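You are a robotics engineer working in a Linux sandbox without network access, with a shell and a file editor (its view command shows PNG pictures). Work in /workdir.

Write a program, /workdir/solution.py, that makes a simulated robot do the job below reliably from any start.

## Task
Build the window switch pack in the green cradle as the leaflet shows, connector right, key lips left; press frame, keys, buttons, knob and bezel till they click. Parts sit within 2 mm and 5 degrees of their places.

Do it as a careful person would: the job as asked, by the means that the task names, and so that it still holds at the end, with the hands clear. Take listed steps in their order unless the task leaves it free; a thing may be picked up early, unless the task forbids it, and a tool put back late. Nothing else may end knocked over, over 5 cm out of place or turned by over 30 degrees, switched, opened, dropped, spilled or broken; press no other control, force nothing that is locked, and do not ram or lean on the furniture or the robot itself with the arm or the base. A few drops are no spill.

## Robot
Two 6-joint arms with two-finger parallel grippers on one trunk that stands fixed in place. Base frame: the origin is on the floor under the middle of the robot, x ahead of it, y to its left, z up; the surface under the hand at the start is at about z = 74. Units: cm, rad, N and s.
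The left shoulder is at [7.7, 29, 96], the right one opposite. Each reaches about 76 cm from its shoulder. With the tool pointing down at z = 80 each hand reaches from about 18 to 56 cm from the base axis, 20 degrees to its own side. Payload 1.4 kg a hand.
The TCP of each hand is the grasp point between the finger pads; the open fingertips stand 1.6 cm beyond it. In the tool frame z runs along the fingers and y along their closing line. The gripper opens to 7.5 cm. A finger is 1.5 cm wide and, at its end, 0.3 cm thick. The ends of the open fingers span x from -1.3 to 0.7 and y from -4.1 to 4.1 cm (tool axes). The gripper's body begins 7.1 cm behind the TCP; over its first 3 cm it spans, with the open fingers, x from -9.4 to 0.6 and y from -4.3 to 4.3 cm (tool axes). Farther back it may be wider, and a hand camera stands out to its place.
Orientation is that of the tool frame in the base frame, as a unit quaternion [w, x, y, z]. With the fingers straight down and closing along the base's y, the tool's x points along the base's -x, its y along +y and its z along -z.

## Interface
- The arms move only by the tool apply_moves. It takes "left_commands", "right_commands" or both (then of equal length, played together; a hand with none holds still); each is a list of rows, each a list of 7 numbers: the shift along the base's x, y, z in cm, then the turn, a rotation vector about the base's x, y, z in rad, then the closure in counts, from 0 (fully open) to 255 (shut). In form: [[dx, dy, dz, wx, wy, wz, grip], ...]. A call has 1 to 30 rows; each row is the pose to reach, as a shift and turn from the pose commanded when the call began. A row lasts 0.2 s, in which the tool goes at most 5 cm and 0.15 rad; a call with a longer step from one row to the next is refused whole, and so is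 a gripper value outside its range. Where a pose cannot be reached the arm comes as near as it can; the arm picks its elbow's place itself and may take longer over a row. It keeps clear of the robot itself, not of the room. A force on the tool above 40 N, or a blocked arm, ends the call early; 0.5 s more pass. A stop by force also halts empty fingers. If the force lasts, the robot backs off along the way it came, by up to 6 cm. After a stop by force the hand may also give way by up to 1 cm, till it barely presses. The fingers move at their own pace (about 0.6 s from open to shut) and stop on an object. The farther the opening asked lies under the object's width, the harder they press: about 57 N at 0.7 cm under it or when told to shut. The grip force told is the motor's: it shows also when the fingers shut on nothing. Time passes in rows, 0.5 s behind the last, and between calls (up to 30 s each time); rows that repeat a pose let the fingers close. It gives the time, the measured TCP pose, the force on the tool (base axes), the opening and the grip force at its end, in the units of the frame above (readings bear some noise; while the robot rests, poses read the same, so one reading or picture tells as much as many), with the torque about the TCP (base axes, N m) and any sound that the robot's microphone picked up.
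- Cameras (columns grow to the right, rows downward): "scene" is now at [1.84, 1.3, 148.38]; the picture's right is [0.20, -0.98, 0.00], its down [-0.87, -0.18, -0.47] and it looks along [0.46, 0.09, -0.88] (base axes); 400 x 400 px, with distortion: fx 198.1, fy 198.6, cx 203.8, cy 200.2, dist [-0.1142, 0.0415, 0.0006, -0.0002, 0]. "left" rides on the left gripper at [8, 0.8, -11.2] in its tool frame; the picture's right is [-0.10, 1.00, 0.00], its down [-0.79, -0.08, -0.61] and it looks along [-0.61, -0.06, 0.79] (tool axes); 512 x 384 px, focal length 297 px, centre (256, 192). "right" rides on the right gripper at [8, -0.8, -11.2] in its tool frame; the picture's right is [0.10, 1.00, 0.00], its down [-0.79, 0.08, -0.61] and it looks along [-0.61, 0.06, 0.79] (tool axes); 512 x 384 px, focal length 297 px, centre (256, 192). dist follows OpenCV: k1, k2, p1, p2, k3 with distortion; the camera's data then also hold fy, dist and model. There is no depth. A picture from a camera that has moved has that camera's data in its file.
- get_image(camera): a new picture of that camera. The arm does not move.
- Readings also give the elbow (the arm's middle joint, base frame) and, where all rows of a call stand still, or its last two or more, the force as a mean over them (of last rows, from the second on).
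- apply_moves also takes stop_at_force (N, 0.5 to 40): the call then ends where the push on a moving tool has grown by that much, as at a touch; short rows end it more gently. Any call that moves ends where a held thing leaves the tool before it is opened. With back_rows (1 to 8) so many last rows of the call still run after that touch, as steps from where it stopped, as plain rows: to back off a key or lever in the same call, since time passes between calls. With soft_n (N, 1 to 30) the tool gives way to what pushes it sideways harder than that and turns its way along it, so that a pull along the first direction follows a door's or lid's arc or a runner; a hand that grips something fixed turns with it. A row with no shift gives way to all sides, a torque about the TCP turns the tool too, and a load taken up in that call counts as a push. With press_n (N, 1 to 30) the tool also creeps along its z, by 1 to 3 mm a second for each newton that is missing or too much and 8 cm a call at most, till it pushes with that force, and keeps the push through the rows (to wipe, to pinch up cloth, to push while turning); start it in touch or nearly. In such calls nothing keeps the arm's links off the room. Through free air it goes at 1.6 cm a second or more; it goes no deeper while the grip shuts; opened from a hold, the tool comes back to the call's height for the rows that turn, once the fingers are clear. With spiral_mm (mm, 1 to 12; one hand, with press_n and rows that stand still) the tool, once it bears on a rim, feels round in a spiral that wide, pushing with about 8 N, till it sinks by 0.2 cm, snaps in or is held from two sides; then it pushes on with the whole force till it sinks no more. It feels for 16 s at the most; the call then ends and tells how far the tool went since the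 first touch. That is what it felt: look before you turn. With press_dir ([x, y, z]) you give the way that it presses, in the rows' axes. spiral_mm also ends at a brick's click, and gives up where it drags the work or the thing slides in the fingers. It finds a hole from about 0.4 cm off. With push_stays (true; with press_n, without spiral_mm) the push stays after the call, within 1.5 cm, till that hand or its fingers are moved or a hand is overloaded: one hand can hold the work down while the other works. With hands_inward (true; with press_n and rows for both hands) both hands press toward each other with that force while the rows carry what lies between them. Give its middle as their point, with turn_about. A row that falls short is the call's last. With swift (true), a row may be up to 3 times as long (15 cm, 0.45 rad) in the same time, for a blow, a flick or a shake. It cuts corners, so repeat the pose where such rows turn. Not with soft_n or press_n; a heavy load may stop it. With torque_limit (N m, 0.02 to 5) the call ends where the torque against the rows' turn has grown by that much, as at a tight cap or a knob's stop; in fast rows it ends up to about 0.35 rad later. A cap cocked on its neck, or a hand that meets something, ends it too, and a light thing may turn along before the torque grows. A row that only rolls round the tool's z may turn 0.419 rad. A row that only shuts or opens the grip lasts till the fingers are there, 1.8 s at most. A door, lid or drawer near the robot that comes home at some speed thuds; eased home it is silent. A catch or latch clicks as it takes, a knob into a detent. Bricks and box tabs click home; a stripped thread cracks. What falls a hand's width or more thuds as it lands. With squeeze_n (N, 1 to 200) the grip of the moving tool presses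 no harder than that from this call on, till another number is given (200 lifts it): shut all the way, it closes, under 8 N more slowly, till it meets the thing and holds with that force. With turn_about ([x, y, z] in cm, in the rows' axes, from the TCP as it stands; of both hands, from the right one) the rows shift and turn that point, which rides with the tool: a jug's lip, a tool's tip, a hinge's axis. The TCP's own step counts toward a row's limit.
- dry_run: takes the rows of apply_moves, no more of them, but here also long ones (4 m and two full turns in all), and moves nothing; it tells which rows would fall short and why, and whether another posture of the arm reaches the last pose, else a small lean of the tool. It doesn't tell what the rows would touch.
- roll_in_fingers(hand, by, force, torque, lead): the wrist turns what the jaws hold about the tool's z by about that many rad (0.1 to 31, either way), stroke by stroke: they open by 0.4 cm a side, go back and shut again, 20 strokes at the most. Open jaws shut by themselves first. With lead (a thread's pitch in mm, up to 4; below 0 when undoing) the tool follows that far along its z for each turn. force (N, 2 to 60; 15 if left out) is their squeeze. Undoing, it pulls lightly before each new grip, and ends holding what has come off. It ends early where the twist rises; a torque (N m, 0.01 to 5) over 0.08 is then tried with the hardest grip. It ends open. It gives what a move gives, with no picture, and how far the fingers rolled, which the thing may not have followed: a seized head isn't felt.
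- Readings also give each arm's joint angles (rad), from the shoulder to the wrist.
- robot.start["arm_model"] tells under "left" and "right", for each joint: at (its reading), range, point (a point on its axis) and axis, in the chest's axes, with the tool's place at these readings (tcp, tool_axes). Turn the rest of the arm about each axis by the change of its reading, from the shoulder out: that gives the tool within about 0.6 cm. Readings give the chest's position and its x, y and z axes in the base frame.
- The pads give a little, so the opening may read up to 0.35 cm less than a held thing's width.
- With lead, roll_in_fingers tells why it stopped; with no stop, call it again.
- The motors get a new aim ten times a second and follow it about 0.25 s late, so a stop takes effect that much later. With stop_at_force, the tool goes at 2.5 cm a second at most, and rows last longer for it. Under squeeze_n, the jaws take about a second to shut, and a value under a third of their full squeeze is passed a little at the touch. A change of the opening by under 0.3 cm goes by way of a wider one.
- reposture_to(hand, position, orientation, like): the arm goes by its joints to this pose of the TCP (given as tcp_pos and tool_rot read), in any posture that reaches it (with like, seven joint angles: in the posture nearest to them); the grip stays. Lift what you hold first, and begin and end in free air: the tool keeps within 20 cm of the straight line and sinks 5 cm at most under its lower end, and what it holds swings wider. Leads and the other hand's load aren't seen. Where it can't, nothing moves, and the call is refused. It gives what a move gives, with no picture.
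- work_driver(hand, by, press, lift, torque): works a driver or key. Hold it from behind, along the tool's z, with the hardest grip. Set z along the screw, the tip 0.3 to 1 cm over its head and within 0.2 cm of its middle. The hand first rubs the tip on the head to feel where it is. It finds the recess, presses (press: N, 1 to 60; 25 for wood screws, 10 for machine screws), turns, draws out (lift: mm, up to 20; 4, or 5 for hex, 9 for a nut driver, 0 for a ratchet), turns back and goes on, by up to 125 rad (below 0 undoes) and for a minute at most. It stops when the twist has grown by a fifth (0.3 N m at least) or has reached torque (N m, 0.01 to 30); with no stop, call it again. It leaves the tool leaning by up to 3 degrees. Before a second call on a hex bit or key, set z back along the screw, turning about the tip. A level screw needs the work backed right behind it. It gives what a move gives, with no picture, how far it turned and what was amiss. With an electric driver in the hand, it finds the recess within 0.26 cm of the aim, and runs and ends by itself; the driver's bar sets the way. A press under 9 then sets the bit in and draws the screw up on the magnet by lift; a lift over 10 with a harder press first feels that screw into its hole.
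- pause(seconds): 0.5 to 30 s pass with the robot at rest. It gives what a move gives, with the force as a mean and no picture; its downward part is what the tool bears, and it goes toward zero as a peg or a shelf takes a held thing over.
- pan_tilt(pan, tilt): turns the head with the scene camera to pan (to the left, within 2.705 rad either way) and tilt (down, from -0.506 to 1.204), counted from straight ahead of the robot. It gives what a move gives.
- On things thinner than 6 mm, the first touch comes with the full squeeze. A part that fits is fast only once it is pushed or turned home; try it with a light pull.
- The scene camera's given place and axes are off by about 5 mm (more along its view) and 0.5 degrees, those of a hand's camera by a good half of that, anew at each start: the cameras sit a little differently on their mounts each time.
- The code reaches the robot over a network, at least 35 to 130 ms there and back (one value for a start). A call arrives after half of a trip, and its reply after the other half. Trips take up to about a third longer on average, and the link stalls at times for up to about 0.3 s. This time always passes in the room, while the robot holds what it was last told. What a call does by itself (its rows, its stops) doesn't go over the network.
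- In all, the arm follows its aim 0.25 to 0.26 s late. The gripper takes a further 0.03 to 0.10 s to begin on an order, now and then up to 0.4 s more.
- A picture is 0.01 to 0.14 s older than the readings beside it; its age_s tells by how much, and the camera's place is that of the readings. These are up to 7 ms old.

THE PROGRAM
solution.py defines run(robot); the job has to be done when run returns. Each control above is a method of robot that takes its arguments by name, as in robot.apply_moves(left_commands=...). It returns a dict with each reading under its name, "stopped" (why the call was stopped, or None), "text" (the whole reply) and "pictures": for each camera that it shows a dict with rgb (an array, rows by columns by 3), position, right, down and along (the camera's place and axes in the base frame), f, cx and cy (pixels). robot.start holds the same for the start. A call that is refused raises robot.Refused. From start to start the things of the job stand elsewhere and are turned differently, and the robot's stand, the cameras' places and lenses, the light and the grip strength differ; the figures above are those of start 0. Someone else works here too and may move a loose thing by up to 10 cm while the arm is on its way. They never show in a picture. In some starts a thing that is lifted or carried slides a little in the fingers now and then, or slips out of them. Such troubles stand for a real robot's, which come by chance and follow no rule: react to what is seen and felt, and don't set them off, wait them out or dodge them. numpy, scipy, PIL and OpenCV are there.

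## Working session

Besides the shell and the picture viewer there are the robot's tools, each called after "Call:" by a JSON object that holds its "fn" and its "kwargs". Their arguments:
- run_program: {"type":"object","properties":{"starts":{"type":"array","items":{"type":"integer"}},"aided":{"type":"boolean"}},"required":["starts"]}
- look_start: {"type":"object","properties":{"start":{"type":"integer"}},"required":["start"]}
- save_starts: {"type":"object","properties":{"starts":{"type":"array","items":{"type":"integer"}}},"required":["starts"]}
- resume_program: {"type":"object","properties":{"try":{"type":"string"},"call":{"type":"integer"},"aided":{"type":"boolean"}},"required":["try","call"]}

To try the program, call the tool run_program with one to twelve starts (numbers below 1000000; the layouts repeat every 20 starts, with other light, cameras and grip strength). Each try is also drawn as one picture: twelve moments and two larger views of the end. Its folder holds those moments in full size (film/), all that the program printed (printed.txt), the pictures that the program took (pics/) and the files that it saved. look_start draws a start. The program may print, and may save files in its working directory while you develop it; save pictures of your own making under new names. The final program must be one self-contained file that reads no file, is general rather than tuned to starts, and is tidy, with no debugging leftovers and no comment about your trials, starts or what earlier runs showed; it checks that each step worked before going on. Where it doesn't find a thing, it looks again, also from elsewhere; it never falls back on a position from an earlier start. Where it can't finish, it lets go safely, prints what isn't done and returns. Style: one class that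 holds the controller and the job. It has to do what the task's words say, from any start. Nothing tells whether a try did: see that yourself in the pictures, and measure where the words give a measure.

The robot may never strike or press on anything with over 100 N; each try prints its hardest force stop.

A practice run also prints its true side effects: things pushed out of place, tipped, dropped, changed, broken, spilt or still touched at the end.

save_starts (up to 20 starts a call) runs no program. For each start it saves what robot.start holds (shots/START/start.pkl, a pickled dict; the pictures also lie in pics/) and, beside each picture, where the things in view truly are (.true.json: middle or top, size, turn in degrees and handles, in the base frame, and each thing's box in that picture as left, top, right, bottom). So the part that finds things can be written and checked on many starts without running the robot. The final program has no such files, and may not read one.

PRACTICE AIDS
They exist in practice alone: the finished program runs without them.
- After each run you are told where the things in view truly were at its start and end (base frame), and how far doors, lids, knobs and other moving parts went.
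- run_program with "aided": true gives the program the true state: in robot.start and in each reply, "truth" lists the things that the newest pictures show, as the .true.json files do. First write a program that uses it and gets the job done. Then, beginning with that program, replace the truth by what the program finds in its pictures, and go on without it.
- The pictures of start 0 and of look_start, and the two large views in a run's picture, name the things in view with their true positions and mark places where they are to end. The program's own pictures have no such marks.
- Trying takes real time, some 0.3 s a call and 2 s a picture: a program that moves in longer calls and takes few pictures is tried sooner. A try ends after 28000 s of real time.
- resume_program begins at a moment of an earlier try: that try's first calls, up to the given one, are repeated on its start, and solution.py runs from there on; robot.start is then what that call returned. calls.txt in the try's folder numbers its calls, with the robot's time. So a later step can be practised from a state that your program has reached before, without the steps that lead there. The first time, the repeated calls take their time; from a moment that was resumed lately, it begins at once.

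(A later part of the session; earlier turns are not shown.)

```bash
cd /workdir/dev && cat src/e_kin.py src/f_move.py
```

```text
# ------------------------------------------------------------------------------------------------------ kinematics

TURNING = [0, 1, 3, 4, 5, 6]
STRETCHED = np.array([0, 0, np.pi / 2, 0, np.pi / 2, 0])
STIFFNESS = np.array([8000.0, 8000, 8000, 1000, 1000, 1000])  # N cm per rad
FRICTION = np.array([50, 65, 70, 9, 9, 10.5])  # N cm, without load
DRAG = np.array([[0, -5, -6, 0, 0, 0], [0, -1, -1, 0, 0, 0]]) / 1000  # rad more than that, forth and back
BACKLASH = np.array([2.9, 1.2, 0.4, 0.9, 1.1, 1.1]) / 1000
FLEX = np.array([0, 0.5, 0, 7, 4, 0]) / 1000  # rad per N m, unseen by the motors


def chain(links, joints):
    """Pose of the tool, and a point and the axis of each joint."""
    place, points, axes = np.eye(4), np.empty((6, 3)), np.empty((6, 3))
    for k, (point, axis, angle) in enumerate(zip(links.points, links.axes, joints - links.at)):
        points[k], axes[k] = moved(place, point), place[:3, :3] @ axis
        turn = rotation(axis * angle)
        place = place @ pose(point - turn @ point, turn)
    return place @ links.tool, points, axes


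def jacobian(links, joints, point):
    _, points, axes = chain(links, joints)
    return np.vstack([np.cross(axes, point - points).T, axes.T])


def arm_links(model, chest):
    """The arm's description, with the lengths that its closed inverse needs."""
    links = Record(at=np.array(model["at"])[TURNING], points=np.array(model["point"])[TURNING] + chest,
                   axes=unit(np.array(model["axis"])[TURNING]), limits=np.array(model["range"])[TURNING],
                   tool=pose(np.array(model["tcp"]) + chest, squared_up(np.array(model["tool_axes"]).T)))
    tool, points, axes = chain(links, STRETCHED)
    forearm = points[3] - points[2]
    links.base = np.array([*points[0, :2], points[1, 2]])
    links.signs = np.sign([axes[0, 2], axes[4, 2], axes[5, 0]])
    links.shoulder, links.upper = points[1, 0] - points[0, 0], points[2, 2] - points[1, 2]
    links.fore, links.crook = norm(forearm), np.arctan2(forearm[2], forearm[0])
    links.wrist = points[4, 0] - points[3, 0]
    links.pivot = moved(inverse(tool), (points[4, 0], points[3, 1], points[3, 2]))
    return links


def solve_joints(links, tools):
    """Joint angles for one tool pose or many, and how far (rad) they stay from the limits; negative if out of reach."""
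    pivot = tools[..., :3, :3] @ links.pivot + tools[..., :3, 3] - links.base
    azimuth = np.arctan2(pivot[..., 1], pivot[..., 0])
    cos, sin = np.cos(azimuth)[..., None], np.sin(azimuth)[..., None]
    outward, sideways = cos * tools[..., 0, :3] + sin * tools[..., 1, :3], cos * tools[..., 1, :3] - sin * tools[..., 0, :3]
    dip = np.arctan2(-tools[..., 2, 2], outward[..., 2])
    hinge = np.sin(dip)[..., None] * outward + np.cos(dip)[..., None] * tools[..., 2, :3]
    ahead = norm(pivot[..., :2]) - links.shoulder - links.wrist * np.cos(dip)
    above = pivot[..., 2] + links.wrist * np.sin(dip)
    stretch = (ahead ** 2 + above ** 2 - links.upper ** 2 - links.fore ** 2) / (2 * links.upper * links.fore)
    bend = np.arccos(np.clip(stretch, -1, 1))
    lean = np.arctan2(ahead, above) - np.arctan2(links.fore * np.sin(bend), links.upper + links.fore * np.cos(bend))
    joints = np.stack([links.signs[0] * azimuth, lean, bend + links.crook, dip + np.pi / 2 - lean - bend - links.crook,
                       np.pi / 2 + links.signs[1] * np.arcsin(np.clip(sideways[..., 2], -1, 1)),
                       links.signs[2] * np.arctan2(hinge[..., 1], -hinge[..., 0])], -1)
    slack = np.minimum(joints - links.limits[:, 0], links.limits[:, 1] - joints).min(-1)
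    return joints, np.minimum(slack, bend - 0.2 - np.maximum(stretch - 1, 0))


def weight_torques(links, joints):
    """Rough torque (N m) that the arm's own weight puts on each joint."""
    tool, points, axes = chain(links, joints)
    torques = np.zeros(6)
    for carriers, mass, centre in ((2, 1.3, points[2]), (3, 0.9, points[3]), (4, 0.5, moved(tool, links.pivot)),
                                   (6, 0.8, moved(tool, (-4, 0, -10)))):
        lever = centre - points[:carriers]
        torques[:carriers] += 0.0981 * mass * (axes[:carriers, 1] * lever[:, 0] - axes[:carriers, 0] * lever[:, 1])
    return torques


def tool_turn(yaw, pitch):
    """Fingers down, the camera looking along yaw, then the fingertips swung forward by pitch."""
    ahead, side = (np.stack([np.cos(angle), np.sin(angle), 0 * angle], -1) for angle in (yaw, yaw + np.pi / 2))
    cos, sin, up = np.cos(pitch)[..., None], np.sin(pitch)[..., None], np.array([0, 0, 1])
    return np.stack([-cos * ahead - sin * up, side, sin * ahead - cos * up], -1)



def arm_spheres(links, tools, joints):
    """Centres and radii of spheres that cover the arm and its hand."""
    azimuth, lean, dip = links.signs[0] * joints[..., 0], joints[..., 1:2], joints[..., 1:4].sum(-1, keepdims=True) - np.pi / 2
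    outward, up = np.stack([np.cos(azimuth), np.sin(azimuth), 0 * azimuth], -1), np.array([0, 0, 1])
    elbow = links.base + (links.shoulder + links.upper * np.sin(lean)) * outward + links.upper * np.cos(lean) * up
    wrist = carried(tools, links.pivot[None])[..., 0, :] - links.wrist * (np.cos(dip) * outward - np.sin(dip) * up)
    forearm = elbow[..., None, :] + np.linspace(0, 1, 6)[:, None] * (wrist - elbow)[..., None, :]
    upper_arm = links.base + np.linspace(0, 0.75, 4)[:, None] * (elbow - links.base)[..., None, :]
    centres = np.concatenate([carried(tools, HAND_SPHERES[:, :3]), forearm, upper_arm], -2)
    return centres, np.r_[HAND_SPHERES[:, 3], [5.0] * 10]


def finger_points(gap):
    """Points on the outside of both fingers and on the lowest edges of the palm and the camera, in the tool frame."""
    return np.vstack([(FINGER_SKIN + (0, gap / 2, 0)) * (1, side, 1) for side in BOTH] + [KNUCKLES])


def distance_to(things, points):
    """Distance from each point to the nearest of the things, never too large; negative inside."""
    nearest = np.full(points.shape[:-1], 99.0)
    for thing in things:
        low, high, local = thing.shape.low, thing.shape.high, moved(inverse(world(thing)), points)
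        beyond = np.abs(local - (low + high) / 2) - (high - low) / 2
        distance = np.array(norm(np.maximum(beyond, 0)) + np.minimum(beyond.max(-1), 0))
        near = distance < 1.5
        if near.any():
            to_solids = [(local[near] @ part.normals.T - part.levels).max(-1) for part in thing.shape.solids]
            distance[near] = np.maximum(distance[near], np.min(to_solids, 0))
        nearest = np.minimum(nearest, distance)
    return nearest


def eased(length):
    """Fractions of a way in steps of at most 1 / length, with a gentle start and end."""
    speeds = np.r_[0.5, np.ones(int(max(length - 0.35, 0))), 0.6, 0.25] if length > 0.4 else np.array([0.7, 0.3])
    return np.cumsum(speeds) / speeds.sum()


def line_between(start, end, step):
    change = offset(start, end)
    return np.array([start @ pose(change[:3] * part, change[3:] * part)
                     for part in eased(max(norm(change[:3]) / step, norm(change[3:]) / 0.12))])


def cheapest(costs, extra):
    """Cost and index of the cheapest option. extra(*index) is a further cost, worked out only where it can matter."""
    best = (np.inf, (0,) * costs.ndim)
    for index in zip(*np.unravel_index(np.argsort(costs, axis=None)[:400], costs.shape)):
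        if costs[index] >= best[0]:
            break
        best = min(best, (costs[index] + extra(*index), index))
    return best


# ----------------------------------------------------------------------------------------------------------- grips

@functools.cache
def grips_on(kind):
    """The ways to hold a part: tool poses in its frame, widths, costs, and whether it can be built in so."""
    grips = []
    for rank, (places, facings, width, top, bites) in enumerate(HANDLES[kind.split()[-1]]):
        for place, facing, bite, pitch in itertools.product(places, np.radians(facings), bites, np.radians(np.arange(-30, 51, 5))):
            (x, y), turn = np.append(place, 0)[:2], tool_turn(facing, pitch)
            tip = turn @ (0.3 * np.clip(pitch / 0.45, -1, 1), 0, FINGER_END - 0.35)
            lowest = FINGER_END * np.cos(pitch) + FINGER_HALF * abs(np.sin(pitch))
            cost = (bites[0] - bite) * (2 + 12 * abs(pitch)) + 0.04 * abs(x) + abs(y) + 0.8 * (rank > 1)
            grips.append((pose((x - tip[0], y - tip[1], top - bite + lowest), turn), width, cost, rank == 0))
    if kind not in LONG:
        low, high = SHAPES[kind].low, SHAPES[kind].high
        sides = [rotation((0, 0, yaw)) for yaw in np.radians(ALL_ROUND)] + [ON_SIDE, ON_SIDE.T]
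        for side, pitch, rise in itertools.product(sides, np.radians(np.arange(5, 360, 15)), (0, 0.3) if kind == "pusher" else (0,)):
            turn, middle = side @ tool_turn(0, pitch), (low + high) / 2 + (0, 0, rise)
            room = ((high - low) / 2 - FINGER_HALF * np.abs(turn[:, 0])) / np.abs(turn[:, 2]).clip(0.01)
            depth = min(0.4, room[np.abs(turn[:, 2]) > 0.6].min())
            grips.append((pose(middle + turn[:, 2] * (depth - FINGER_END), turn), abs(turn[:, 1] @ (high - low)),
                          0.2 + 0.4 * ("key" in kind and abs(turn[1, 1]) < 0.5), False))
    return Record(**dict(zip(("tools", "widths", "costs", "final"), map(np.array, zip(*grips)))))


# --------------------------------------------------------------------------------------------------------- the job

OPEN = 7.5
NARROW = 0.6
CLEAR, CRUISE = TABLE + 5.5, TABLE + 8  # heights that are safe at rest and on the move
FAR = 66  # from a shoulder; beyond this few grips are within reach
REGRIP = 1.2  # the cost of putting a part down and taking it anew
HAND_SIGMA = np.array([0.06, 0.06, 0.06, 0.003, 0.003, 0.003])  # how far a calibrated hand strays from its readings


class Setback(Exception):
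    """A step did not work out; the job looks again and tries anew."""


class SwitchPackBuilder:
    """Drives both arms by what the cameras show, and builds the pack."""

    def __init__(self, robot):
        self.robot = robot
        self.snaps = self.pops = self.setbacks = 0
        self.arms = []
        for name in ("left", "right"):
            links = arm_links(robot.start["arm_model"][name], np.round(robot.start["chest position"]))
            self.arms.append(Record(name=name, links=links, opening=OPEN, held=None, adrift=True, gains=None,
                                    zero=np.zeros(6), stand_error=np.zeros(5), stand=np.eye(4), trim=np.eye(4),
                                    lead=np.zeros(6), drag=DRAG.copy(), moves=np.zeros((2, 6)), views=[]))
        self.note(robot.start)
        for arm in self.arms:
            camera = picture_view(robot.start["pictures"][arm.name]).local
            arm.mount = node(inverse(chain(arm.links, arm.joints)[0]) @ camera, sigma=[0.25, 0.25, 0.4] + [0.003] * 3)
            arm.aim, arm.folded = arm.joints, pose(arm.links.base + (21, 0, 5), tool_turn(0, 0.1))
        self.bench = self.cradle = self.mat = self.doubt = self.clutter = self.promise = self.bare = None
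        self.room = [node(np.eye(4), shape=SHAPES["chest"])]
        self.things, self.built, self.sightings, self.failures = [], [], [], []
        self.random = np.random.default_rng(0)

    # ------------------------------------------------------------------------------------------------------ moving

    def other(self, arm):
        return self.arms[arm is self.arms[0]]

    def note(self, reply):
        """Takes in the readings. The joint angles are rounded, so they are trimmed to the finer position."""
        self.reply = reply
        self.snaps += reply.get("heard", "").count("snap")
        self.pops += reply.get("heard", "").count("pop")
        for arm in self.arms:
            joints, tcp = np.array(reply[arm.name + "_joint angles"])[TURNING], np.array(reply[arm.name + "_tcp_pos"])
            lever = jacobian(arm.links, joints, tcp)[:3]
            miss = tcp - chain(arm.links, joints)[0][:3, 3]
            arm.joints = joints + lever.T @ np.linalg.solve(lever @ lever.T + 100 * np.eye(3), miss)
            arm.gap = reply[arm.name + "_finger_gap"]

    def tool(self, arm):
        """Where the hand truly is, as far as is known."""
        joints = arm.joints + arm.zero + FLEX * weight_torques(arm.links, arm.joints) - BACKLASH * arm.lead
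        return arm.stand @ chain(arm.links, joints)[0] @ arm.trim

    def readings_for(self, arm, tool):
        joints = self.reach(arm, tool @ inverse(arm.trim))[0]
        return joints - FLEX * weight_torques(arm.links, joints)

    def reach(self, arm, tools):
        """Joint angles for true tool poses, how far they stay from their limits, and the elbow's bend."""
        joints, slack = solve_joints(arm.links, inverse(arm.stand) @ tools)
        joints = joints - arm.zero
        limits = np.minimum(joints - arm.links.limits[:, 0], arm.links.limits[:, 1] - joints).min(-1)
        return joints, np.where(slack > -0.1, limits, -1), joints[..., 2] - arm.links.crook

    def friction(self, arm, joints):
        """How far each joint trails its aim."""
        return (FRICTION + 15 * np.abs(weight_torques(arm.links, joints))) / STIFFNESS

    def send(self, arm, aims):
        """Sends aims for the joints, one a row, with more rows between them where a step would be too long."""
        def steps(a, b):
            step = offset(chain(arm.links, a)[0], chain(arm.links, b)[0])
            stops = np.linspace(a, b, int(max(norm(step[:3]) / 4.9, norm(step[3:]) / 0.147, np.abs(b - a).max() / 0.2)) + 2)
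            return [b] if len(stops) == 2 else [aim for pair in itertools.pairwise(stops) for aim in steps(*pair)]

        lowest = np.maximum(arm.links.limits[:, 0] + 0.01, np.where(np.arange(6) == 2, arm.links.crook + 0.15, -9))
        aims = [arm.aim, *np.clip(aims, lowest, arm.links.limits[:, 1] - 0.01)]
        aims = [aim for pair in itertools.pairwise(aims) for aim in steps(*pair)]
        for batch in np.array_split(aims, (len(aims) + 29) // 30):
            start, *goals = (chain(arm.links, aim)[0] for aim in [arm.aim, *batch])
            rows = [[*map(float, goal[:3, 3] - start[:3, 3]), *map(float, rotvec(goal[:3, :3] @ start[:3, :3].T)),
                     round(255 * (1 - arm.opening / OPEN))] for goal in goals]
            self.note(self.robot.apply_moves(**{arm.name + "_commands": rows}))
            arm.aim = batch[-1]
            if self.reply["stopped"] or any("out of reach" in key for key in self.reply):
                arm.aim, arm.adrift = arm.joints, True
                raise Setback(f"the {arm.name} arm stopped short: {self.reply['stopped'] or 'out of reach'}")

    def anchor(self, arm):
        """Rows count from the last aim; this sets that aim to a known pose."""
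        joints, tool = arm.joints, chain(arm.links, arm.joints)[0]
        turn = rotvec(tool[:3, :3])
        quaternion = [np.cos(norm(turn) / 2), *unit(turn) * np.sin(norm(turn) / 2)]
        self.note(self.robot.reposture_to(hand=arm.name, position=tool[:3, 3].tolist(), orientation=[*map(float, quaternion)],
                                          like=self.reply[arm.name + "_joint angles"]))
        arm.aim, arm.adrift = joints, False

    def follow(self, arm, tools, rest=1):
        """Leads the hand through true poses in free air. Each joint is aimed ahead by what its friction holds it back;
        what it still falls short by tunes the next moves.
        """
        aims, last, lead, run = [], arm.joints - BACKLASH * arm.lead, arm.lead, np.zeros(6)
        for tool in tools:
            joints = self.readings_for(arm, tool)
            lead = np.clip(lead + (joints - last) / 0.002, -1, 1)
            aims.append(joints + lead * (BACKLASH + self.friction(arm, joints) + np.where(lead > 0, *arm.drag)))
            last, run = joints, run * (run * (joints - last) > 0) + joints - last
        self.send(arm, aims + aims[-1:] * rest)
        telling = np.array([run > 0.02, run < -0.02]) & (not arm.adrift)
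        arm.lead, arm.moves = lead, arm.moves + telling
        short = np.clip((last + BACKLASH * lead - arm.joints) * lead, -0.01, 0.01)
        arm.drag += telling * short / np.minimum(arm.moves + 2, 10)

    def glide(self, arm, target, step=0.45):
        """A slow straight move."""
        self.follow(arm, line_between(self.tool(arm), target, step))

    def best_route(self, arm, target):
        """The lowest route that is within reach and keeps clear of the room and of the other arm."""
        def trouble(tools):
            margins = [self.clearance(arm, tools) - 1, self.separation(arm, tools), 20 * self.reach(arm, tools)[1]]
            return -np.minimum(margins, 0).min(1).sum()

        routes = [self.route(arm, target, CRUISE + extra) for extra in (0, 5, 12)]
        return routes[np.argmin([trouble(route) + 0.2 * k for k, route in enumerate(routes)])]

    def is_clear(self, arm, target):
        """Whether the route to a pose keeps off the other arm, or at least comes no nearer to it."""
        separation = self.separation(arm, self.best_route(arm, target))
        return separation.min() > min(separation[0] - 0.5, 0.7)

    def nudge(self, arm, steps):
        """Turns single joints by a few mrad with a short pulse, while friction holds the others."""
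        way, friction = np.sign(steps), self.friction(arm, arm.joints)
        lead = np.where(way != 0, 0.8 * way, np.clip(arm.lead, -0.8, 0.8))
        steps = steps + BACKLASH * (lead - arm.lead)
        hold = arm.joints + lead * friction * (0.6, 0, 0, 0.25, 0.6, 0.6)
        pulse = arm.joints + way * (friction + (np.abs(steps) - (0.0008, 0, 0, 0.0027, 0.0005, 0.0003)) / 0.42)
        self.send(arm, [hold, np.where(way != 0, pulse, hold), hold + steps])
        arm.lead = lead

    def settle(self, arm, target, point, measure, tries=8):
        """Nudges the light joints until the hand is at the target; returns what is left, as a share of what is allowed.

        measure turns the shift of the point (tool frame) and the turn of the hand into such shares.
        """
        scatter, light = np.array([1.5, 0, 0, 2.5, 1.7, 1.7]) / 1000, [0, 3, 4, 5]
        choices = [list(some) for count in range(1, 5) for some in itertools.combinations(light, count)]
        for left in range(tries, -1, -1):
            tool = self.tool(arm)
            miss = measure @ np.r_[moved(target, point) - moved(tool, point), rotvec(target[:3, :3] @ tool[:3, :3].T)]
            if norm(miss) < 1 or not left:
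                break
            lever = measure @ jacobian(arm.links, arm.joints, moved(tool, point))
            best, steps = 0.95 * miss @ miss, np.zeros(6)
            for some in choices:
                part = lever[:, some]
                turns = np.clip(np.linalg.solve(part.T @ part + 600 * np.eye(len(some)), part.T @ miss), -0.018, 0.018)
                cost = norm(miss - part @ turns) ** 2 + 0.15 * ((part * scatter[some]) ** 2).sum() + 600 * turns @ turns
                if cost < best:
                    best, steps = cost, np.eye(6)[:, some] @ turns
            if not steps.any():
                break
            self.nudge(arm, steps)
        return norm(miss)

    def clearance(self, arm, tools):
        """How far the arm stays from the room, from its own shoulder and from the folded other arm, for each tool pose."""
        centres, radii = self.outline(arm, tools)
        camera = carried(tools, arm.mount.local[None, :3, 3])
        room = np.minimum((distance_to(self.room, centres) - radii).min(-1), norm(centres[..., -4:, :] - camera).min(-1) - 9.5)
        near = norm(tools[..., :2, 3] - self.other(arm).folded[:2, 3]) < 30
        room[near] = np.minimum(room[near], self.separation(arm, tools[near], self.other(arm).folded))
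        return room

    def separation(self, arm, tools, other_tool=None):
        """How much farther than needed the arm stays from the other one, for each tool pose."""
        other = self.other(arm)
        centres, radii = self.outline(arm, tools)
        others, other_radii = self.outline(other, self.tool(other) if other_tool is None else other_tool)
        distances = cdist(centres.reshape(-1, 3), others) - 1.25 * other_radii
        return (distances.min(1).reshape(centres.shape[:-1]) - 1.25 * radii).min(-1) - 2

    def outline(self, arm, tools):
        """Centres and radii of spheres that cover the arm, from the fingers to the upper arm."""
        centres, radii = arm_spheres(arm.links, tools, solve_joints(arm.links, tools)[0])
        half = max(arm.opening, arm.gap) / 2
        fingers = np.array([(x, side * half, z) for side in BOTH for x, z in ((-0.3, 0.6), (-1.4, -1.8), (-2.6, -4.4))])
        return np.concatenate([carried(tools, fingers), centres], -2), np.r_[[0.9, 1.8, 2.6] * 2, radii]

    def route(self, arm, target, height):
        """Poses from where the hand is: up to the height, across, and down to the target."""
        points = finger_points(max(arm.opening, arm.gap))
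        if arm.held:
            points = np.vstack([points, moved(arm.held.local, box_corners(arm.held.shape))])

        def lifted(tool):
            return raised(tool, max(0, height - moved(tool, points)[:, 2].min()))

        start = self.tool(arm)
        first, last = lifted(start), lifted(target)
        ends = solve_joints(arm.links, np.array([first, last]))[0]
        turns = [chain(arm.links, ends[0] + (ends[1] - ends[0]) * part)[0] for part in np.linspace(0, 1, 6)]
        length = max(norm(last[:3, 3] - first[:3, 3]) / 4.2, sum(norm(offset(a, b)[3:]) for a, b in zip(turns, turns[1:])) / 0.125)
        across = []
        for part in eased(length):
            swung = chain(arm.links, ends[0] + (ends[1] - ends[0]) * part)[0]
            straight = lifted(pose(first[:3, 3] + (last[:3, 3] - first[:3, 3]) * part, swung[:3, :3]))
            across.append(straight if solve_joints(arm.links, straight)[1] > 0.05 else lifted(swung))
        up = list(line_between(start, first, 2.5)) if first[2, 3] > start[2, 3] + 0.3 else []
        down = list(line_between(last, target, 1.5)) if last[2, 3] > target[2, 3] else []
        return np.array(up + across + down)

    def travel(self, arm, target, insist=False):
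        """Takes the hand to a pose through free air; the other arm makes way if need be."""
        if not insist and self.separation(arm, np.array([*self.best_route(arm, target), raised(target, -2.5)])).min() < 1.5:
            with contextlib.suppress(Setback):
                self.withdraw(self.other(arm))
        if arm.adrift:
            if self.tool(arm)[2, 3] < CRUISE:
                self.lift_off(arm, CRUISE + 1 - self.tool(arm)[2, 3])
            with contextlib.suppress(*[self.robot.Refused] * insist):
                self.anchor(arm)
        self.follow(arm, self.best_route(arm, target), 2)

    def withdraw(self, arm):
        """Folds the arm back in front of its shoulder; the other arm goes first if it is in the way."""
        other = self.other(arm)
        if norm(arm.folded[:3, 3] - self.tool(arm)[:3, 3]) > 3:
            if not self.is_clear(arm, arm.folded) and self.is_clear(other, other.folded):
                self.travel(other, other.folded, insist=True)
            self.travel(arm, arm.folded, insist=True)

    def vantages(self, arm, point, distance, pixel, count=5000):
        """Tool poses within reach from which the hand's camera shows a point at about that distance and pixel.

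        With them come the directions from the point to the camera, and a cost for straying and for a long way.
        """
        radial = point - arm.links.base
        turns = tool_turn(np.arctan2(radial[1], radial[0]) + self.random.normal(0, 1, count), self.random.uniform(-0.4, 1.4, count))
        stray = self.random.normal(0, 1, (count, 3))
        sights = unit(np.c_[pixel + stray[:, :2] * (30, 22) - (256, 192), np.full(count, 297)]) * distance * np.exp(0.18 * stray[:, 2:])
        tools = np.tile(np.eye(4), (count, 1, 1))
        tools[:, :3, :3], tools[:, :3, 3] = turns, point - np.einsum("nij,nj->ni", turns, moved(arm.mount.local, sights))
        joints, slack, bend = self.reach(arm, tools)
        lowest = np.minimum(tools[:, 2, 3] - 2, (carried(tools, HAND_SPHERES[:, :3])[..., 2] - HAND_SPHERES[:, 3]).min(1))
        good = np.flatnonzero((slack > 0.1) & (bend > 0.45) & (lowest > CLEAR))
        good = good[self.clearance(arm, tools[good]) > 2.5]
        cost = stray ** 2 @ (0.08, 0.08, 0.25) + 0.4 * np.abs(joints - arm.joints).max(1) + 0.3 * np.abs(joints[:, 5])
        return tools[good], unit(carried(tools[good], arm.mount.local[None, :3, 3])[:, 0] - point), cost[good]
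```

```bash
cd /workdir/dev && cat src/g_see.py src/h_plan.py
```

```text
    # ------------------------------------------------------------------------------------------------------ seeing

    def overview(self):
        """A picture from the scene camera, and the pixels in it that the arms may hide."""
        view = picture_view(self.robot.get_image(camera="scene")["pictures"]["scene"])
        return view, np.any([shadowed(view, *self.outline(arm, self.tool(arm))) for arm in self.arms], 0)

    def find_bench(self, choice):
        """Finds the cradle, the mat and the leaflet with the scene camera, which turns if they are not in view.

        choice tells how many of the likeliest places for the cradle have proved wrong.
        """
        for arm in self.arms:
            self.withdraw(arm)
        pan, tilt = self.robot.start["head pan, tilt"]
        for turn in (0, 0.6, -0.6):
            if turn:
                self.note(self.robot.pan_tilt(pan=pan + turn, tilt=tilt))
            view, hidden = self.overview()
            mat = mat_coloured(view.soft) & (view.soft[..., 2] > 90)
            pixels = np.argwhere(ndimage.binary_opening(mat, np.ones((5, 5))))[:, ::-1]
            if len(pixels) < 800:
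                continue
            within = cv2.fillConvexPoly(np.zeros(mat.shape, np.uint8), cv2.convexHull(pixels.astype(np.int32)), 1) > 0
            middle = np.median(on_plane(view, pixels, TABLE), 0)
            for _, place in flat_candidates(view, ["cradle"], middle, 40, hidden & ~mat | ~within)[choice:]:
                facing_away = place[:2, 1] @ place[:2, 3] < 0
                self.bench = node(pose((*place[:2, 3], TABLE), (0, 0, heading(place) + np.pi * facing_away)))
                self.cradle = node(pose((0, 0, PLATE)), self.bench, SHAPES["cradle"], kind="cradle", step=None)
                self.mat, bounds = surroundings(view, self.bench, hidden & ~mat)
                self.things, self.room, self.sightings = [self.cradle], self.room[:1] + bounds, []
                self.promise = self.nearness(self.bench.local[:3, 3], 30)
                self.clutter, self.bare = np.full(self.promise.shape, 0.1), np.zeros(self.promise.shape, bool)
                self.survey(view, hidden)
                return self.calibrate()
        raise Setback("the cradle is not in view")

    def survey(self, view, hidden):
        """Notes where the scene camera shows something on the mat that is not known."""
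        level = np.log(view.soft + 20)
        tint = level - level.mean(2, keepdims=True) * 0.75
        mat = cv2.erode(mat_coloured(view.soft).astype(np.float32), np.ones((3, 3)))[..., None]
        usual = cv2.GaussianBlur(tint * mat, (0, 0), 7) / (cv2.GaussianBlur(mat, (0, 0), 7)[..., None] + 1e-6)
        view.usable = view.usable * ~ndimage.binary_dilation(hidden | silhouettes(view, self.room[:2]), iterations=4)
        self.chart(view, np.clip(norm(tint - usual) * 8 - 1, 0, 1) * ~silhouettes(view, self.things, 4), 150)

    def chart(self, view, surprise, reach):
        """Notes for the cells of the mat in view whether they are bare but for known things, and whether something else lies there."""
        points = self.cells()[:, :, None] + [(x, y, 0) for x, y in itertools.product(np.linspace(-0.8, 0.8, 5), repeat=2)]
        pixels, depth = project(view, points)
        usable = sample(view.usable, pixels) * (depth > 5) * (depth < reach)
        odd = np.clip(10 * (sample(np.float32(surprise), pixels) * usable).mean(2) - 0.3, 0, 1)
        whole = usable.min(2) > 0.5
        self.clutter = np.where(whole, odd, np.maximum(self.clutter, odd))
        known = silhouettes(view, [thing for thing in self.things if not self.is_loose(thing) or thing.local[2, 3] < 0.3
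                                   or thing.kind not in LONG], 2)
        self.bare[whole] = (sample(np.maximum(tones(view.soft)[..., 0], known), pixels).mean(2) - odd)[whole] > 0.93

    def calibration_slopes(self, arm, joints):
        """The hand's pose, and how it changes on the bench with each arm's zero and stand errors and the bench's place."""
        tool, slopes = arm.stand @ chain(arm.links, joints)[0], np.zeros((6, 25))

        def rigid(pivot):
            return np.block([[np.eye(3), np.cross(np.eye(3), tool[:3, 3] - pivot).T], [np.zeros((3, 3)), np.eye(3)]])

        first = 11 * (arm is self.arms[1])
        slopes[:, first:first + 11] = np.c_[jacobian(arm.links, joints, tool[:3, 3]), rigid(arm.links.base)[:, :5]]
        slopes[:, 22:] = -rigid(self.bench.local[:3, 3])[:, [0, 1, 5]]
        return tool, np.kron(np.eye(2), tool[:3, :3].T) @ slopes

    def calibrate(self):
        """Fits the arms' errors and the bench's place to the hand poses that the pictures have shown."""
        stiffness = np.array([0.01, 0.015, 0.02, 0.04, 0.04, 0.04, 0.3, 0.3, 0.3, 0.012, 0.012] * 2 + [1.2, 1.2, 0.04]) ** -2
        for _ in range(3):
            state = np.r_[*(np.r_[arm.zero, arm.stand_error] for arm in self.arms),
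                          (self.bench.local - self.bench.prior)[:2, 3], offset(self.bench.prior, self.bench.local)[5]]
            information, pull = np.diag(stiffness), -stiffness * state
            for arm, joints, seen, certainty in self.sightings[:16] + self.sightings[16:][-50:]:
                tool, slopes = self.calibration_slopes(arm, joints + arm.zero)
                miss = offset(tool, self.bench.local @ seen)
                if len(self.sightings) > 10:
                    certainty = certainty / (1 + miss @ certainty @ miss / 30)
                information += slopes.T @ certainty @ slopes
                pull += slopes.T @ certainty @ miss
            self.doubt = np.linalg.inv(information)
            step = self.doubt @ pull
            for arm, change in zip(self.arms, (step[:11], step[11:22])):
                arm.zero, arm.stand_error = arm.zero + change[:6], arm.stand_error + change[6:]
                arm.stand = pose(arm.links.base + arm.stand_error[:3], (*arm.stand_error[3:], 0)) @ pose(-arm.links.base)
            self.bench.local = pose((*step[22:24], 0)) @ self.bench.local @ pose(turn=(0, 0, step[24]))

    def hand_nodes(self, arm):
        """The hand as a node that pictures may correct, with its fingers, its palm and what it holds."""
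        arm.trim = np.eye(4)
        slopes = self.calibration_slopes(arm, arm.joints)[1]
        arm.hand = node(self.tool(arm), sigma=np.sqrt(np.diag(slopes @ self.doubt @ slopes.T) + HAND_SIGMA ** 2))
        gap = arm.gap if arm.held else arm.opening
        arm.fingers = [node(pose((0, side * gap / 2, 0)), arm.hand, shape) for side, shape in zip(BOTH, FINGERS)]
        if arm.held:
            arm.held.parent = arm.hand
        return arm.fingers + [node(np.eye(4), arm.hand, PALM)]

    def picture(self, arm):
        """A picture from the hand's camera. Its place tells the joints' readings, which may still have changed."""
        view = picture_view(self.robot.get_image(camera=arm.name)["pictures"][arm.name], arm.gains)
        arm.gains, arm.joints = view.gains, solve_joints(arm.links, view.local @ inverse(arm.mount.prior))[0]
        view.usable[288:] = 0
        return view

    def attach(self, arm, view):
        """Puts the view on the hand, and masks the fingers, the other arm, the robot's chest and the leaflet."""
        if len(arm.views) < 4 and not arm.held and arm.opening > 2:
            self.fit_mount(arm, view)
        view.parent, view.local = arm.hand, arm.mount.local
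        other = self.other(arm)
        fingers = sorted(other.fingers, key=lambda finger: norm((world(finger) - world(view))[:3, 3]))
        view.usable = view.usable * ~silhouettes(view, arm.fingers + fingers[:1 if other.held else 2], 2)
        view.usable *= ~shadowed(view, *arm_spheres(other.links, self.tool(other), other.joints), self.room[:2])

    def relocate(self, thing, views, scene):
        """Fits a thing that may have moved from several starts, and keeps what agrees best with all the views."""
        origin, prior, sigma, best = thing.local, thing.prior, thing.sigma, (-1,)
        starts = [(np.eye(4), (3, 2)), (np.eye(4), (14, 4, 2))]
        for own in (view for view in views if view.parent is thing.parent and len(views) > 1):
            tip, camera = moved(inverse(origin), [FINGERTIP, own.local[:3, 3]])
            starts[1:1] = [(pose(unit(camera - tip) * shift), (3, 2)) for shift in (0.25, -0.25, 0.5, -0.5)]
        for k, (change, reaches) in enumerate(starts):
            thing.local, thing.prior = origin @ change, prior @ change
            result = fit([(view, thing) for view in views], [thing], scene, reaches)
            weights = np.minimum(result.count, 20)
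            score = result.share @ weights / (weights.sum() + 1) - 0.05 * (k > 0) - 0.05 * (reaches[0] > 6)
            best = (score, thing.local, thing.prior, thing.sigma) if score > best[0] else best
            if best[0] > (0.6 if result.count.sum() > 120 else 0.8):
                break
            thing.sigma = np.maximum(sigma, thing.play)
        _, thing.local, thing.prior, thing.sigma = best

    def fit_mount(self, arm, view):
        """Finds how the camera sits on the hand, from the fingers in its first pictures."""
        fingers = [node(finger.local, shape=finger.shape) for finger in arm.fingers]
        arm.views.append((Record(**{**vars(view), "local": np.eye(4), "parent": arm.mount}), fingers))
        fit([(arm.views[-1][0], finger) for finger in fingers], [arm.mount], fingers, (14, 5, 3) if len(arm.views) == 1 else (3,))
        for reach in (2, 1.5):
            found = [probes(old, finger, pair) for old, pair in arm.views for finger in pair]
            adjust([match(probe, reach) for probe in found if probe], [arm.mount], 0.3 + 0.4 * reach)

    def look(self, arms, focus=()):
        """Takes a picture with each arm's camera and corrects the hands and the things in view by them.

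        Each thing that was compared gets, as its share, how much of its outline was found.
        """
        views = [self.picture(arm) for arm in arms]
        scene = self.things + [part for arm in self.arms for part in self.hand_nodes(arm)]
        pairs = []
        for arm, view in zip(arms, views):
            self.attach(arm, view)
            view.scene = scene
            pairs += [(view, thing) for thing in self.landmarks(view, focus)]
            self.register(arm, [pair for pair in pairs if pair[0] is view and among(self.bench, lineage(pair[1]))], scene)
        free = [thing for thing in self.things if thing.sigma is not None and any(thing is pair[1] for pair in pairs)]
        for thing in free:
            held = among(thing, [arm.held for arm in self.arms])
            thing.before, thing.prior = thing.local, thing.prior if held else thing.local
            if held or max(thing.sigma[:3]) > 0.12:
                self.relocate(thing, [view for view, other in pairs if other is thing], scene)
        free = [arm.hand for arm in arms] + free
        result = fit(pairs, free, scene, (3, 1.5, 1.5))
        for thing in self.things:
            mine = [k for k, pair in enumerate(pairs) if pair[1] is thing]
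            thing.count = result.count[mine].sum()
            thing.share = result.share[mine] @ result.count[mine] / max(thing.count, 1)
        self.learn(arms, free, result.information)
        return views

    def register(self, arm, pairs, scene):
        """Places the hand roughly by the things on the bench, searching wider while they do not agree."""
        hand, sigma = arm.hand, arm.hand.sigma
        best = (0.3, hand.local, sigma)
        rolls = (0, 0.08, -0.08, 0.15, -0.15) if norm(sigma[3:]) > 0.04 else (0,)
        for widening, roll in itertools.product((1, 4), rolls):
            hand.local, hand.sigma = hand.prior @ pose(turn=(0, 0, roll)), widening * sigma
            vague = 300 * (norm(hand.sigma[:3]) / 25 + norm(hand.sigma[3:]))
            result = fit(pairs, [hand], scene, (min(2.5 * vague, 60),) * int(vague > 4) + (12, 5) * int(vague > 10) + (4, 2))
            share = result.share @ result.count / (result.count.sum() + 20 * widening) - 0.02 * widening
            best = (share, hand.local, hand.sigma) if share > best[0] else best
            if share > 0.6 or result.count.sum() < 100 and len(rolls) == 1:
                break
        _, hand.local, hand.sigma = best

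    def landmarks(self, view, focus):
        """The things that a picture shows best, and those of special interest."""
        sizes = []
        for thing in self.things:
            pixels, depth = project(view, moved(world(thing), thing.shape.mids[::3]))
            visible = sample(view.usable, pixels) * (depth > 2) * (depth < 45)
            sizes.append(visible.sum() / max(depth.mean(), 10) ** 2 + among(thing, focus))
        return [self.things[k] for k in np.argsort(sizes)[::-1][:9] if sizes[k] > 0.008]

    def learn(self, arms, free, information):
        """Keeps what a fit has shown: how sure the things' places are now, and where the hands truly were."""
        prior = np.concatenate([np.square(item.sigma) for item in free]) ** -1
        doubt = np.linalg.inv(information + np.diag(prior))
        for thing, sigma in list(zip(free, np.sqrt(np.diag(doubt)).reshape(-1, 6)))[len(arms):]:
            if thing.share > (0.5 if thing.lit else 0.3):
                least = np.repeat([1, 1 / norm(thing.shape.high)], 3) * (0.1 if self.is_loose(thing) else 0.03)
                thing.sigma = np.minimum(thing.sigma, np.maximum(1.5 * sigma, least))
            else:
                thing.local = thing.before
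        seen = [inverse(self.bench.local) @ arm.hand.local for arm in self.arms]
        for k, arm in enumerate(arms):
            own = slice(6 * k, 6 * k + 6)
            gained = (np.linalg.inv(doubt[own, own]) - np.diag(prior[own])) / 3
            certainty = gained @ np.linalg.inv(np.eye(6) + np.diag(HAND_SIGMA ** 2) @ gained)
            joints = arm.joints + FLEX * weight_torques(arm.links, arm.joints) - BACKLASH * arm.lead
            if all(old[0] is not arm or np.abs(old[1] - joints).max() > 0.08 for old in self.sightings[-6:]):
                self.sightings.append((arm, joints, seen[arm is self.arms[1]], certainty))
        self.calibrate()
        for arm, local in zip(self.arms, seen):
            arm.hand.local = self.bench.local @ local
            if among(arm, arms):
                arm.trim = inverse(self.tool(arm)) @ arm.hand.local

    def missing(self):
        kinds = STANDS + [step.kind for step in STEPS]
        for thing in self.built + [thing for thing in self.things if not among(thing, self.built)]:
            if thing.kind in kinds:
                kinds.remove(thing.kind)
        return kinds

    def take_stock(self, view, spared=None):
        """Forgets the things that the picture does not show where they were, and looks for those not known."""
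        for thing in self.besides(spared):
            if (thing.share < 0.4 and thing.count >= 14 and self.is_loose(thing)
                    or thing.share < 0.3 and thing.count >= 60 and thing.kind in STANDS):
< truncated lines 236-265 >
...6 and self.on_mat(world(thing)[:3, 3], 1)
            if plausible and thing.kind in self.missing() and not taken:
                thing.sigma = leeway(thing.local, 0.2, 0.02, *[0.2, 0.03] * (thing.kind in LONG))
                self.things.append(thing)
                view.scene.append(thing)

    def fit_large(self, view, kind, place):
        """The best fit of a large thing near a place: on the mat or on a stand, tilted, or shifted along its length."""
        sight, best = place[:3, 3] - world(view)[:3, 3], None
        lies = [(0, 0.012, 0.002), (1.15, 0.15, 0.004), (0.6, 0.5, 0.08)][:1 if kind in STANDS else 3]
        for shift, (height, rise, lean) in itertools.product((0, 2, -2), lies):
            top = moved(place, (shift, 0, 0)) + sight / sight[2] * (height + 0.6 * SHAPES[kind].high[2] - 1.2)
            start = pose((*top[:2], TABLE + height), place[:3, :3])
            thing = self.refine(view, self.new_thing(kind, start, leeway(start, 1, 0.1, rise, lean)), (12, 5, 4, 3))
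            if thing.share > 0.45:
                self.turn_right_way(view, thing)
                self.refine(view, thing, (4, 3, 1.5))
            best = thing if best is None or thing.share > best.share else best
            if not 0.25 < best.share < (0.8 if shift else 0.9):
                break
        return best

    def turn_right_way(self, view, thing):
        """Turns a nearly symmetric thing by half a turn if the picture says so; returns how clearly (cm2) it speaks."""
        twin = node(thing.local @ pose(turn=(0, 0, np.pi)), thing.parent, thing.shape)
        fits = colour_fits(view, view.usable, [thing, twin], moved(world(thing), (0, 0, thing.shape.high[2] / 2)))
        if fits[1][0] > fits[0][0] + 0.03:
            thing.local = thing.prior = twin.local
        return abs(fits[1][0] - fits[0][0])

    def spot_small(self, view):
        """Adds the small parts that the picture shows; returns what is still unexplained in it."""
        surprise = surprises(view, view.scene)
        for kinds, pixel, radius in colour_patches(view, surprise):
            middle = on_plane(view, pixel, TABLE + 0.8)
            distance = norm(middle - world(view)[:3, 3])
            column, row = pixel.astype(int)
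            plausible = (0.4 if len(kinds) > 1 else 0.2) < radius * distance / view.focal < 1.8
            if plausible and distance < 42 and self.on_mat(middle, -2) and surprise[row - 1:row + 2, column - 1:column + 2].any():
                thing = self.identify(view, surprise, kinds, middle)
                if thing:
                    self.things.append(thing)
                    view.scene.append(thing)
                    surprise = surprise * ~silhouettes(view, [thing], 2)
        return surprise

    def on_mat(self, points, margin):
        """Whether points lie over the mat and in front of the leaflet."""
        beyond = np.abs(moved(inverse(self.bench.local), points)[..., :2] - self.mat.mean(0)) - np.ptp(self.mat, axis=0) / 2
        at_leaflet = moved(inverse(world(self.room[1])), points)
        return (beyond.max(-1) < -margin) & ((at_leaflet[..., 1] < -margin) | (np.abs(at_leaflet[..., 0]) > 21.5 + margin))

    def identify(self, view, surprise, kinds, middle):
        """The small part, and the way it lies, that explains the picture best around a point; None if none does."""
        best = None
        for tumbled in (False, True):
            guesses = [self.new_thing(kind, resting(kind, rotation((0, 0, yaw)) @ lie, (*middle[:2], TABLE)))
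                       for kind in kinds for lie, period in LIES[kind.split()[-1]][tumbled:None if tumbled else 1]
                       for yaw in np.radians(np.arange(0, period, 15))]
            fits = colour_fits(view, surprise, guesses, middle, 8)
            for thing, (gain, right_tone, shift) in sorted(zip(guesses, fits), key=lambda pair: -pair[1][0])[:2 + 2 * len(kinds)]:
                place = pose(shift) @ world(thing)
                whole = sample(view.usable, project(view, moved(place, box_corners(thing.shape)))[0]).mean()
                if whole < 0.8 or right_tone < 0.6:
                    continue
                thing = self.refine(view, self.new_thing(thing.kind, place, leeway(place, 0.25, 0.2)), (3, 2, 1.5))
                centre = moved(world(thing), (thing.shape.low + thing.shape.high) / 2)
                (gain, thing.error, _), = colour_fits(view, surprise, [thing], centre)
                thing.merit = gain * (0.5 + thing.share) * (0.85 if tumbled else 1)
                if thing.share > 0.7 and thing.count >= 12 and gain > 0.25 and distance_to(self.things, centre) > 0.25:
                    best = thing if best is None or thing.merit > best.merit else best
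            if best and best.share > 0.88:
                break
        return best

    def view_point(self, point, distance=30, pixel=(256, 85), arms=None, avoid=None):
        """Brings a hand's camera over a point, looking down as steeply as it can, and returns that arm.

        avoid collects the directions that the point has been seen from; a new one is preferred.
        """
        options = []
        for arm in arms or [arm for arm in self.arms if not arm.held]:
            tools, sights, cost = self.vantages(arm, point, distance, pixel)
            if len(tools):
                cost += 2 * np.arccos(sights[:, 2]) + 0.5 * (self.separation(arm, tools) < 0)
                for sight in avoid or []:
                    cost += 2 * np.exp(-(norm(sights - sight) / 0.4) ** 2)
                options.append((cost.min(), arm, tools[cost.argmin()], sights[cost.argmin()]))
        if not options:
            return None
        _, arm, tool, sight = min(options, key=lambda option: option[0])
        if avoid is not None:
            avoid.append(sight)
        centres, radii = self.outline(self.other(arm), self.tool(self.other(arm)))
        if (norm(np.cross(centres - point, sight)) - radii).min() < 0.45 * distance:
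            self.withdraw(self.other(arm))
        arm.opening = (6, 3, 5, 4, NARROW)[len(arm.views)]
        self.travel(arm, tool)
        return arm

    def calibrate_arms(self):
        """Shows the cradle to each hand's camera from several sides."""
        for arm in sorted(self.arms, key=lambda arm: norm(arm.links.base - self.bench.local[:3, 3])):
            sights, good = [], 0
            for distance, pixel in [(24, (256, 85)), (19, (256, 85)), (27, (95, 120)), (27, (417, 120))] * 2:
                if good < 4 and self.view_point(world(self.cradle)[:3, 3], distance, pixel, [arm], sights):
                    kept = len(self.sightings)
                    view, = self.look([arm], [self.cradle])
                    if self.cradle.share > 0.45:
                        good += 1
                        self.take_stock(view)
                    else:
                        del self.sightings[kept:]
                        self.calibrate()
            if good < 2:
                raise Setback(f"the {arm.name} hand's camera does not find the cradle")

    def search(self, done, views=16):
        """Looks over the mat until done() holds, each time where something unknown is likeliest to lie."""
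        sights = []
        for k in range(views):
            if done():
                break
            if k % 4 == 0:
                for arm in self.arms[:k]:
                    self.withdraw(arm)
                self.survey(*self.overview())
            cells = self.cells()
            interest = ndimage.gaussian_filter(self.clutter * self.on_mat(cells, 1.5) + 0.002, 1.5, mode="constant")
            point = cells.reshape(-1, 3)[(np.sqrt(interest) * self.promise).argmax()]
            self.promise *= 1 - 0.7 * self.nearness(point, 7)
            arm = self.view_point(point, avoid=sights)
            del sights[:-2]
            if arm:
                self.take_stock(*self.look([arm]))
        return done()

    def nearness(self, point, radius):
        """For each cell of the mat: 1 near the point, falling to 0 beyond the radius."""
        return self.on_mat(self.cells(), 0) / (1 + (norm((self.cells() - point)[..., :2]) / radius) ** 4)

    def cells(self):
        """A grid of points over the mat."""
        x, y = np.meshgrid(*(np.arange(low + 1, high, 2) for low, high in self.mat.T))
        return moved(self.bench.local, np.stack([x, y, np.ones_like(x)], -1))

    def forget(self, thing, *views):
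        """Drops a thing from the map and from what views expect; the next search begins around where it was."""
        near = self.nearness(world(thing)[:3, 3], 11)
        self.promise, self.clutter = np.maximum(self.promise, 1.5 * near), np.maximum(self.clutter, 0.1 * near)
        self.things = self.besides(thing)
        for view in views:
            view.scene = [other for other in view.scene if other is not thing]

    # ---------------------------------------------------------------------------------------------------- planning

    def seat(self, step):
        """Where a part belongs, given where the part that guides it has been seen."""
        base = world(self.base_of(step))
        return pose((*base[:2, 3], TABLE), (0, 0, heading(base))) @ step.seat

    def base_of(self, step):
        return next(thing for thing in [self.cradle] + self.built if thing.kind == step.base)

    def besides(self, thing):
        return [other for other in self.things if other is not thing]

    def posture_costs(self, arm, tools, care=1):
        """How badly the arm stands at tool poses near the table; a stretched arm moves less exactly."""
        cost = np.full(tools.shape[:-2], np.inf)
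        over_table = (tools[..., 2, :3] @ HAND_SPHERES[:, :3].T - HAND_SPHERES[:, 3]).min(-1) + tools[..., 2, 3] - TABLE
        possible = (over_table > 0.4) & (tools[..., 2, 2] < 0)
        if possible.any():
            _, slack, bend = self.reach(arm, tools[possible])
            reached = (slack > 0.05) & (bend > 0.25)
            possible[possible] = reached
            room = np.minimum(self.clearance(arm, tools[possible]), over_table[possible])
            cost[possible] = (care * 0.25 / bend[reached] ** 2 + 3 * np.maximum(0.25 - slack[reached], 0)
                              + np.maximum(1.3 - room, 0) + np.where(room > 0.2, 0, np.inf))
        return cost + care * (tools[..., 2, 0] + 0.2) ** 2

    def finger_room(self, tool, width, obstacles):
        """The opening that leaves the fingers most room between the part and the obstacles, and that room."""
        openings = np.minimum(width + np.array([0.35, 0.6, 0.9, 1.3, 1.8]), OPEN)
        points = np.array([moved(tool, finger_points(opening)) for opening in openings])
        rooms = np.minimum(distance_to(obstacles, points).min(1), (openings - width) / 2)
        return openings[(rooms + 0.02 * openings).argmax()], rooms.max()

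    def crowding_cost(self, tool, width, obstacles):
        """How badly other things stand in the way of a grip."""
        hand_room = (distance_to(obstacles, moved(tool, HAND_SPHERES[:, :3])) - HAND_SPHERES[:, 3]).min()
        room = min(self.finger_room(tool, width, obstacles)[1], hand_room)
        return 3 * max(0.5 - room, 0) + 20 * max(0.1 - room, 0)

    def rests_for(self, thing):
        """Poses in which a part could be put down: on bare mat or, for the flat parts, on the rails."""
        others, cells = self.besides(thing), self.cells()
        bare = self.bare & self.on_mat(cells, 1)
        spots = self.random.permutation(cells[ndimage.binary_erosion(bare) & (distance_to(others, cells) > 3.3)])
        tumbled = thing.kind not in LONG and world(thing)[2, 2] < 0.8
        turns = [resting(thing.kind, rotation((0, 0, yaw)) @ lie, (0, 0, 0)) for yaw in np.radians(np.arange(0, 360, 15))
                 for lie in [np.eye(3), ON_SIDE, ON_SIDE.T, ON_END, ON_END.T, ON_TOP][:6 if tumbled else 1]]
        rests = (np.array([pose((*spot[:2], TABLE)) for spot in spots]).reshape(-1, 1, 4, 4) @ turns).reshape(-1, 4, 4)
        if thing.kind in LONG:
            footprint = np.array([(x, y, 0.5) for x in np.linspace(thing.shape.low[0], thing.shape.high[0], 12) for y in (-3, -1, 1, 3)])
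            points = carried(rests, footprint)
            index = (moved(inverse(self.bench.local), points)[..., 1::-1] - self.mat[0, ::-1] - 1) / 2
            free = ndimage.map_coordinates(bare, np.moveaxis(index, -1, 0), order=0) & (distance_to(others, points - (0, 0, 0.3)) > 1)
            on_rails = [world(rails) @ pose((0, y, rails.shape.high[2]), (0, 0, yaw)) for rails in others for y in (-3.5, 0, 3.5)
                        for yaw in (0, np.pi) if rails.kind == "rails"]
            on_rails = [rest for rest in on_rails if distance_to([other for other in others if other.kind != "rails"], moved(rest, footprint)).min() > 1]
            return np.array(on_rails + list(self.random.permutation(rests[free.all(1)])[:800]))
        return self.random.permutation(rests)[:1500 if tumbled else 500]

    def plan(self, thing, step):
        """Which arm takes a part and how; and, unless it can be built in so, where it is put down for a new grip."""
        grips, obstacles = grips_on(thing.kind), self.besides(thing)
        place = raised(world(thing), max(0, TABLE - moved(world(thing), box_corners(thing.shape))[:, 2].min()))

        def costs(places, care=1):
            tools = places[:, None] @ grips.tools
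            lowest = tools[..., 2, 3] + FINGER_END * tools[..., 2, 2] - FINGER_HALF * np.abs(tools[..., 2, 0])
            return np.stack([self.posture_costs(arm, tools, care) + np.where(lowest > TABLE - 0.06, 0, np.inf) for arm in self.arms], 1)

        def crowding(where, k):
            return self.crowding_cost(where @ grips.tools[k], grips.widths[k], obstacles)

        def crowding_at_rest(n):
            return crowding(rests[n], k) + crowding(rests[n], (at_rest[n] + grips.costs + onward).min(0).argmin())

        taking = costs(place[None])[0] + grips.costs
        for arm, tool in self.failures:
            taking[int(arm is self.arms[1])] += np.exp(-((place @ grips.tools - tool) ** 2 @ (8, 8, 8, 0.1)).sum(1))
        onward = direct = costs(self.seat(step)[None], 3)[0] + np.where(grips.final, 0, np.inf)
        cost, (side, k) = cheapest(taking + direct, lambda _, k: crowding(place, k))
        if cost > direct.min() + REGRIP + taking.min() and len(rests := self.rests_for(thing)):
            at_rest = costs(rests)
            for _ in range(4):
                via = REGRIP + at_rest + (at_rest + grips.costs + onward).min((1, 2), keepdims=True)
                onward = np.minimum(direct, via.min(0))
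            cost, (side, k) = cheapest(taking + onward, lambda _, k: crowding(place, k))
        rest = None
        if onward[side, k] < direct[side, k]:
            rest = rests[cheapest(via[:, side, k], crowding_at_rest)[1]]
        return Record(thing=thing, arm=self.arms[side], grip=grips.tools[k], width=grips.widths[k], rest=rest, cost=cost)
```

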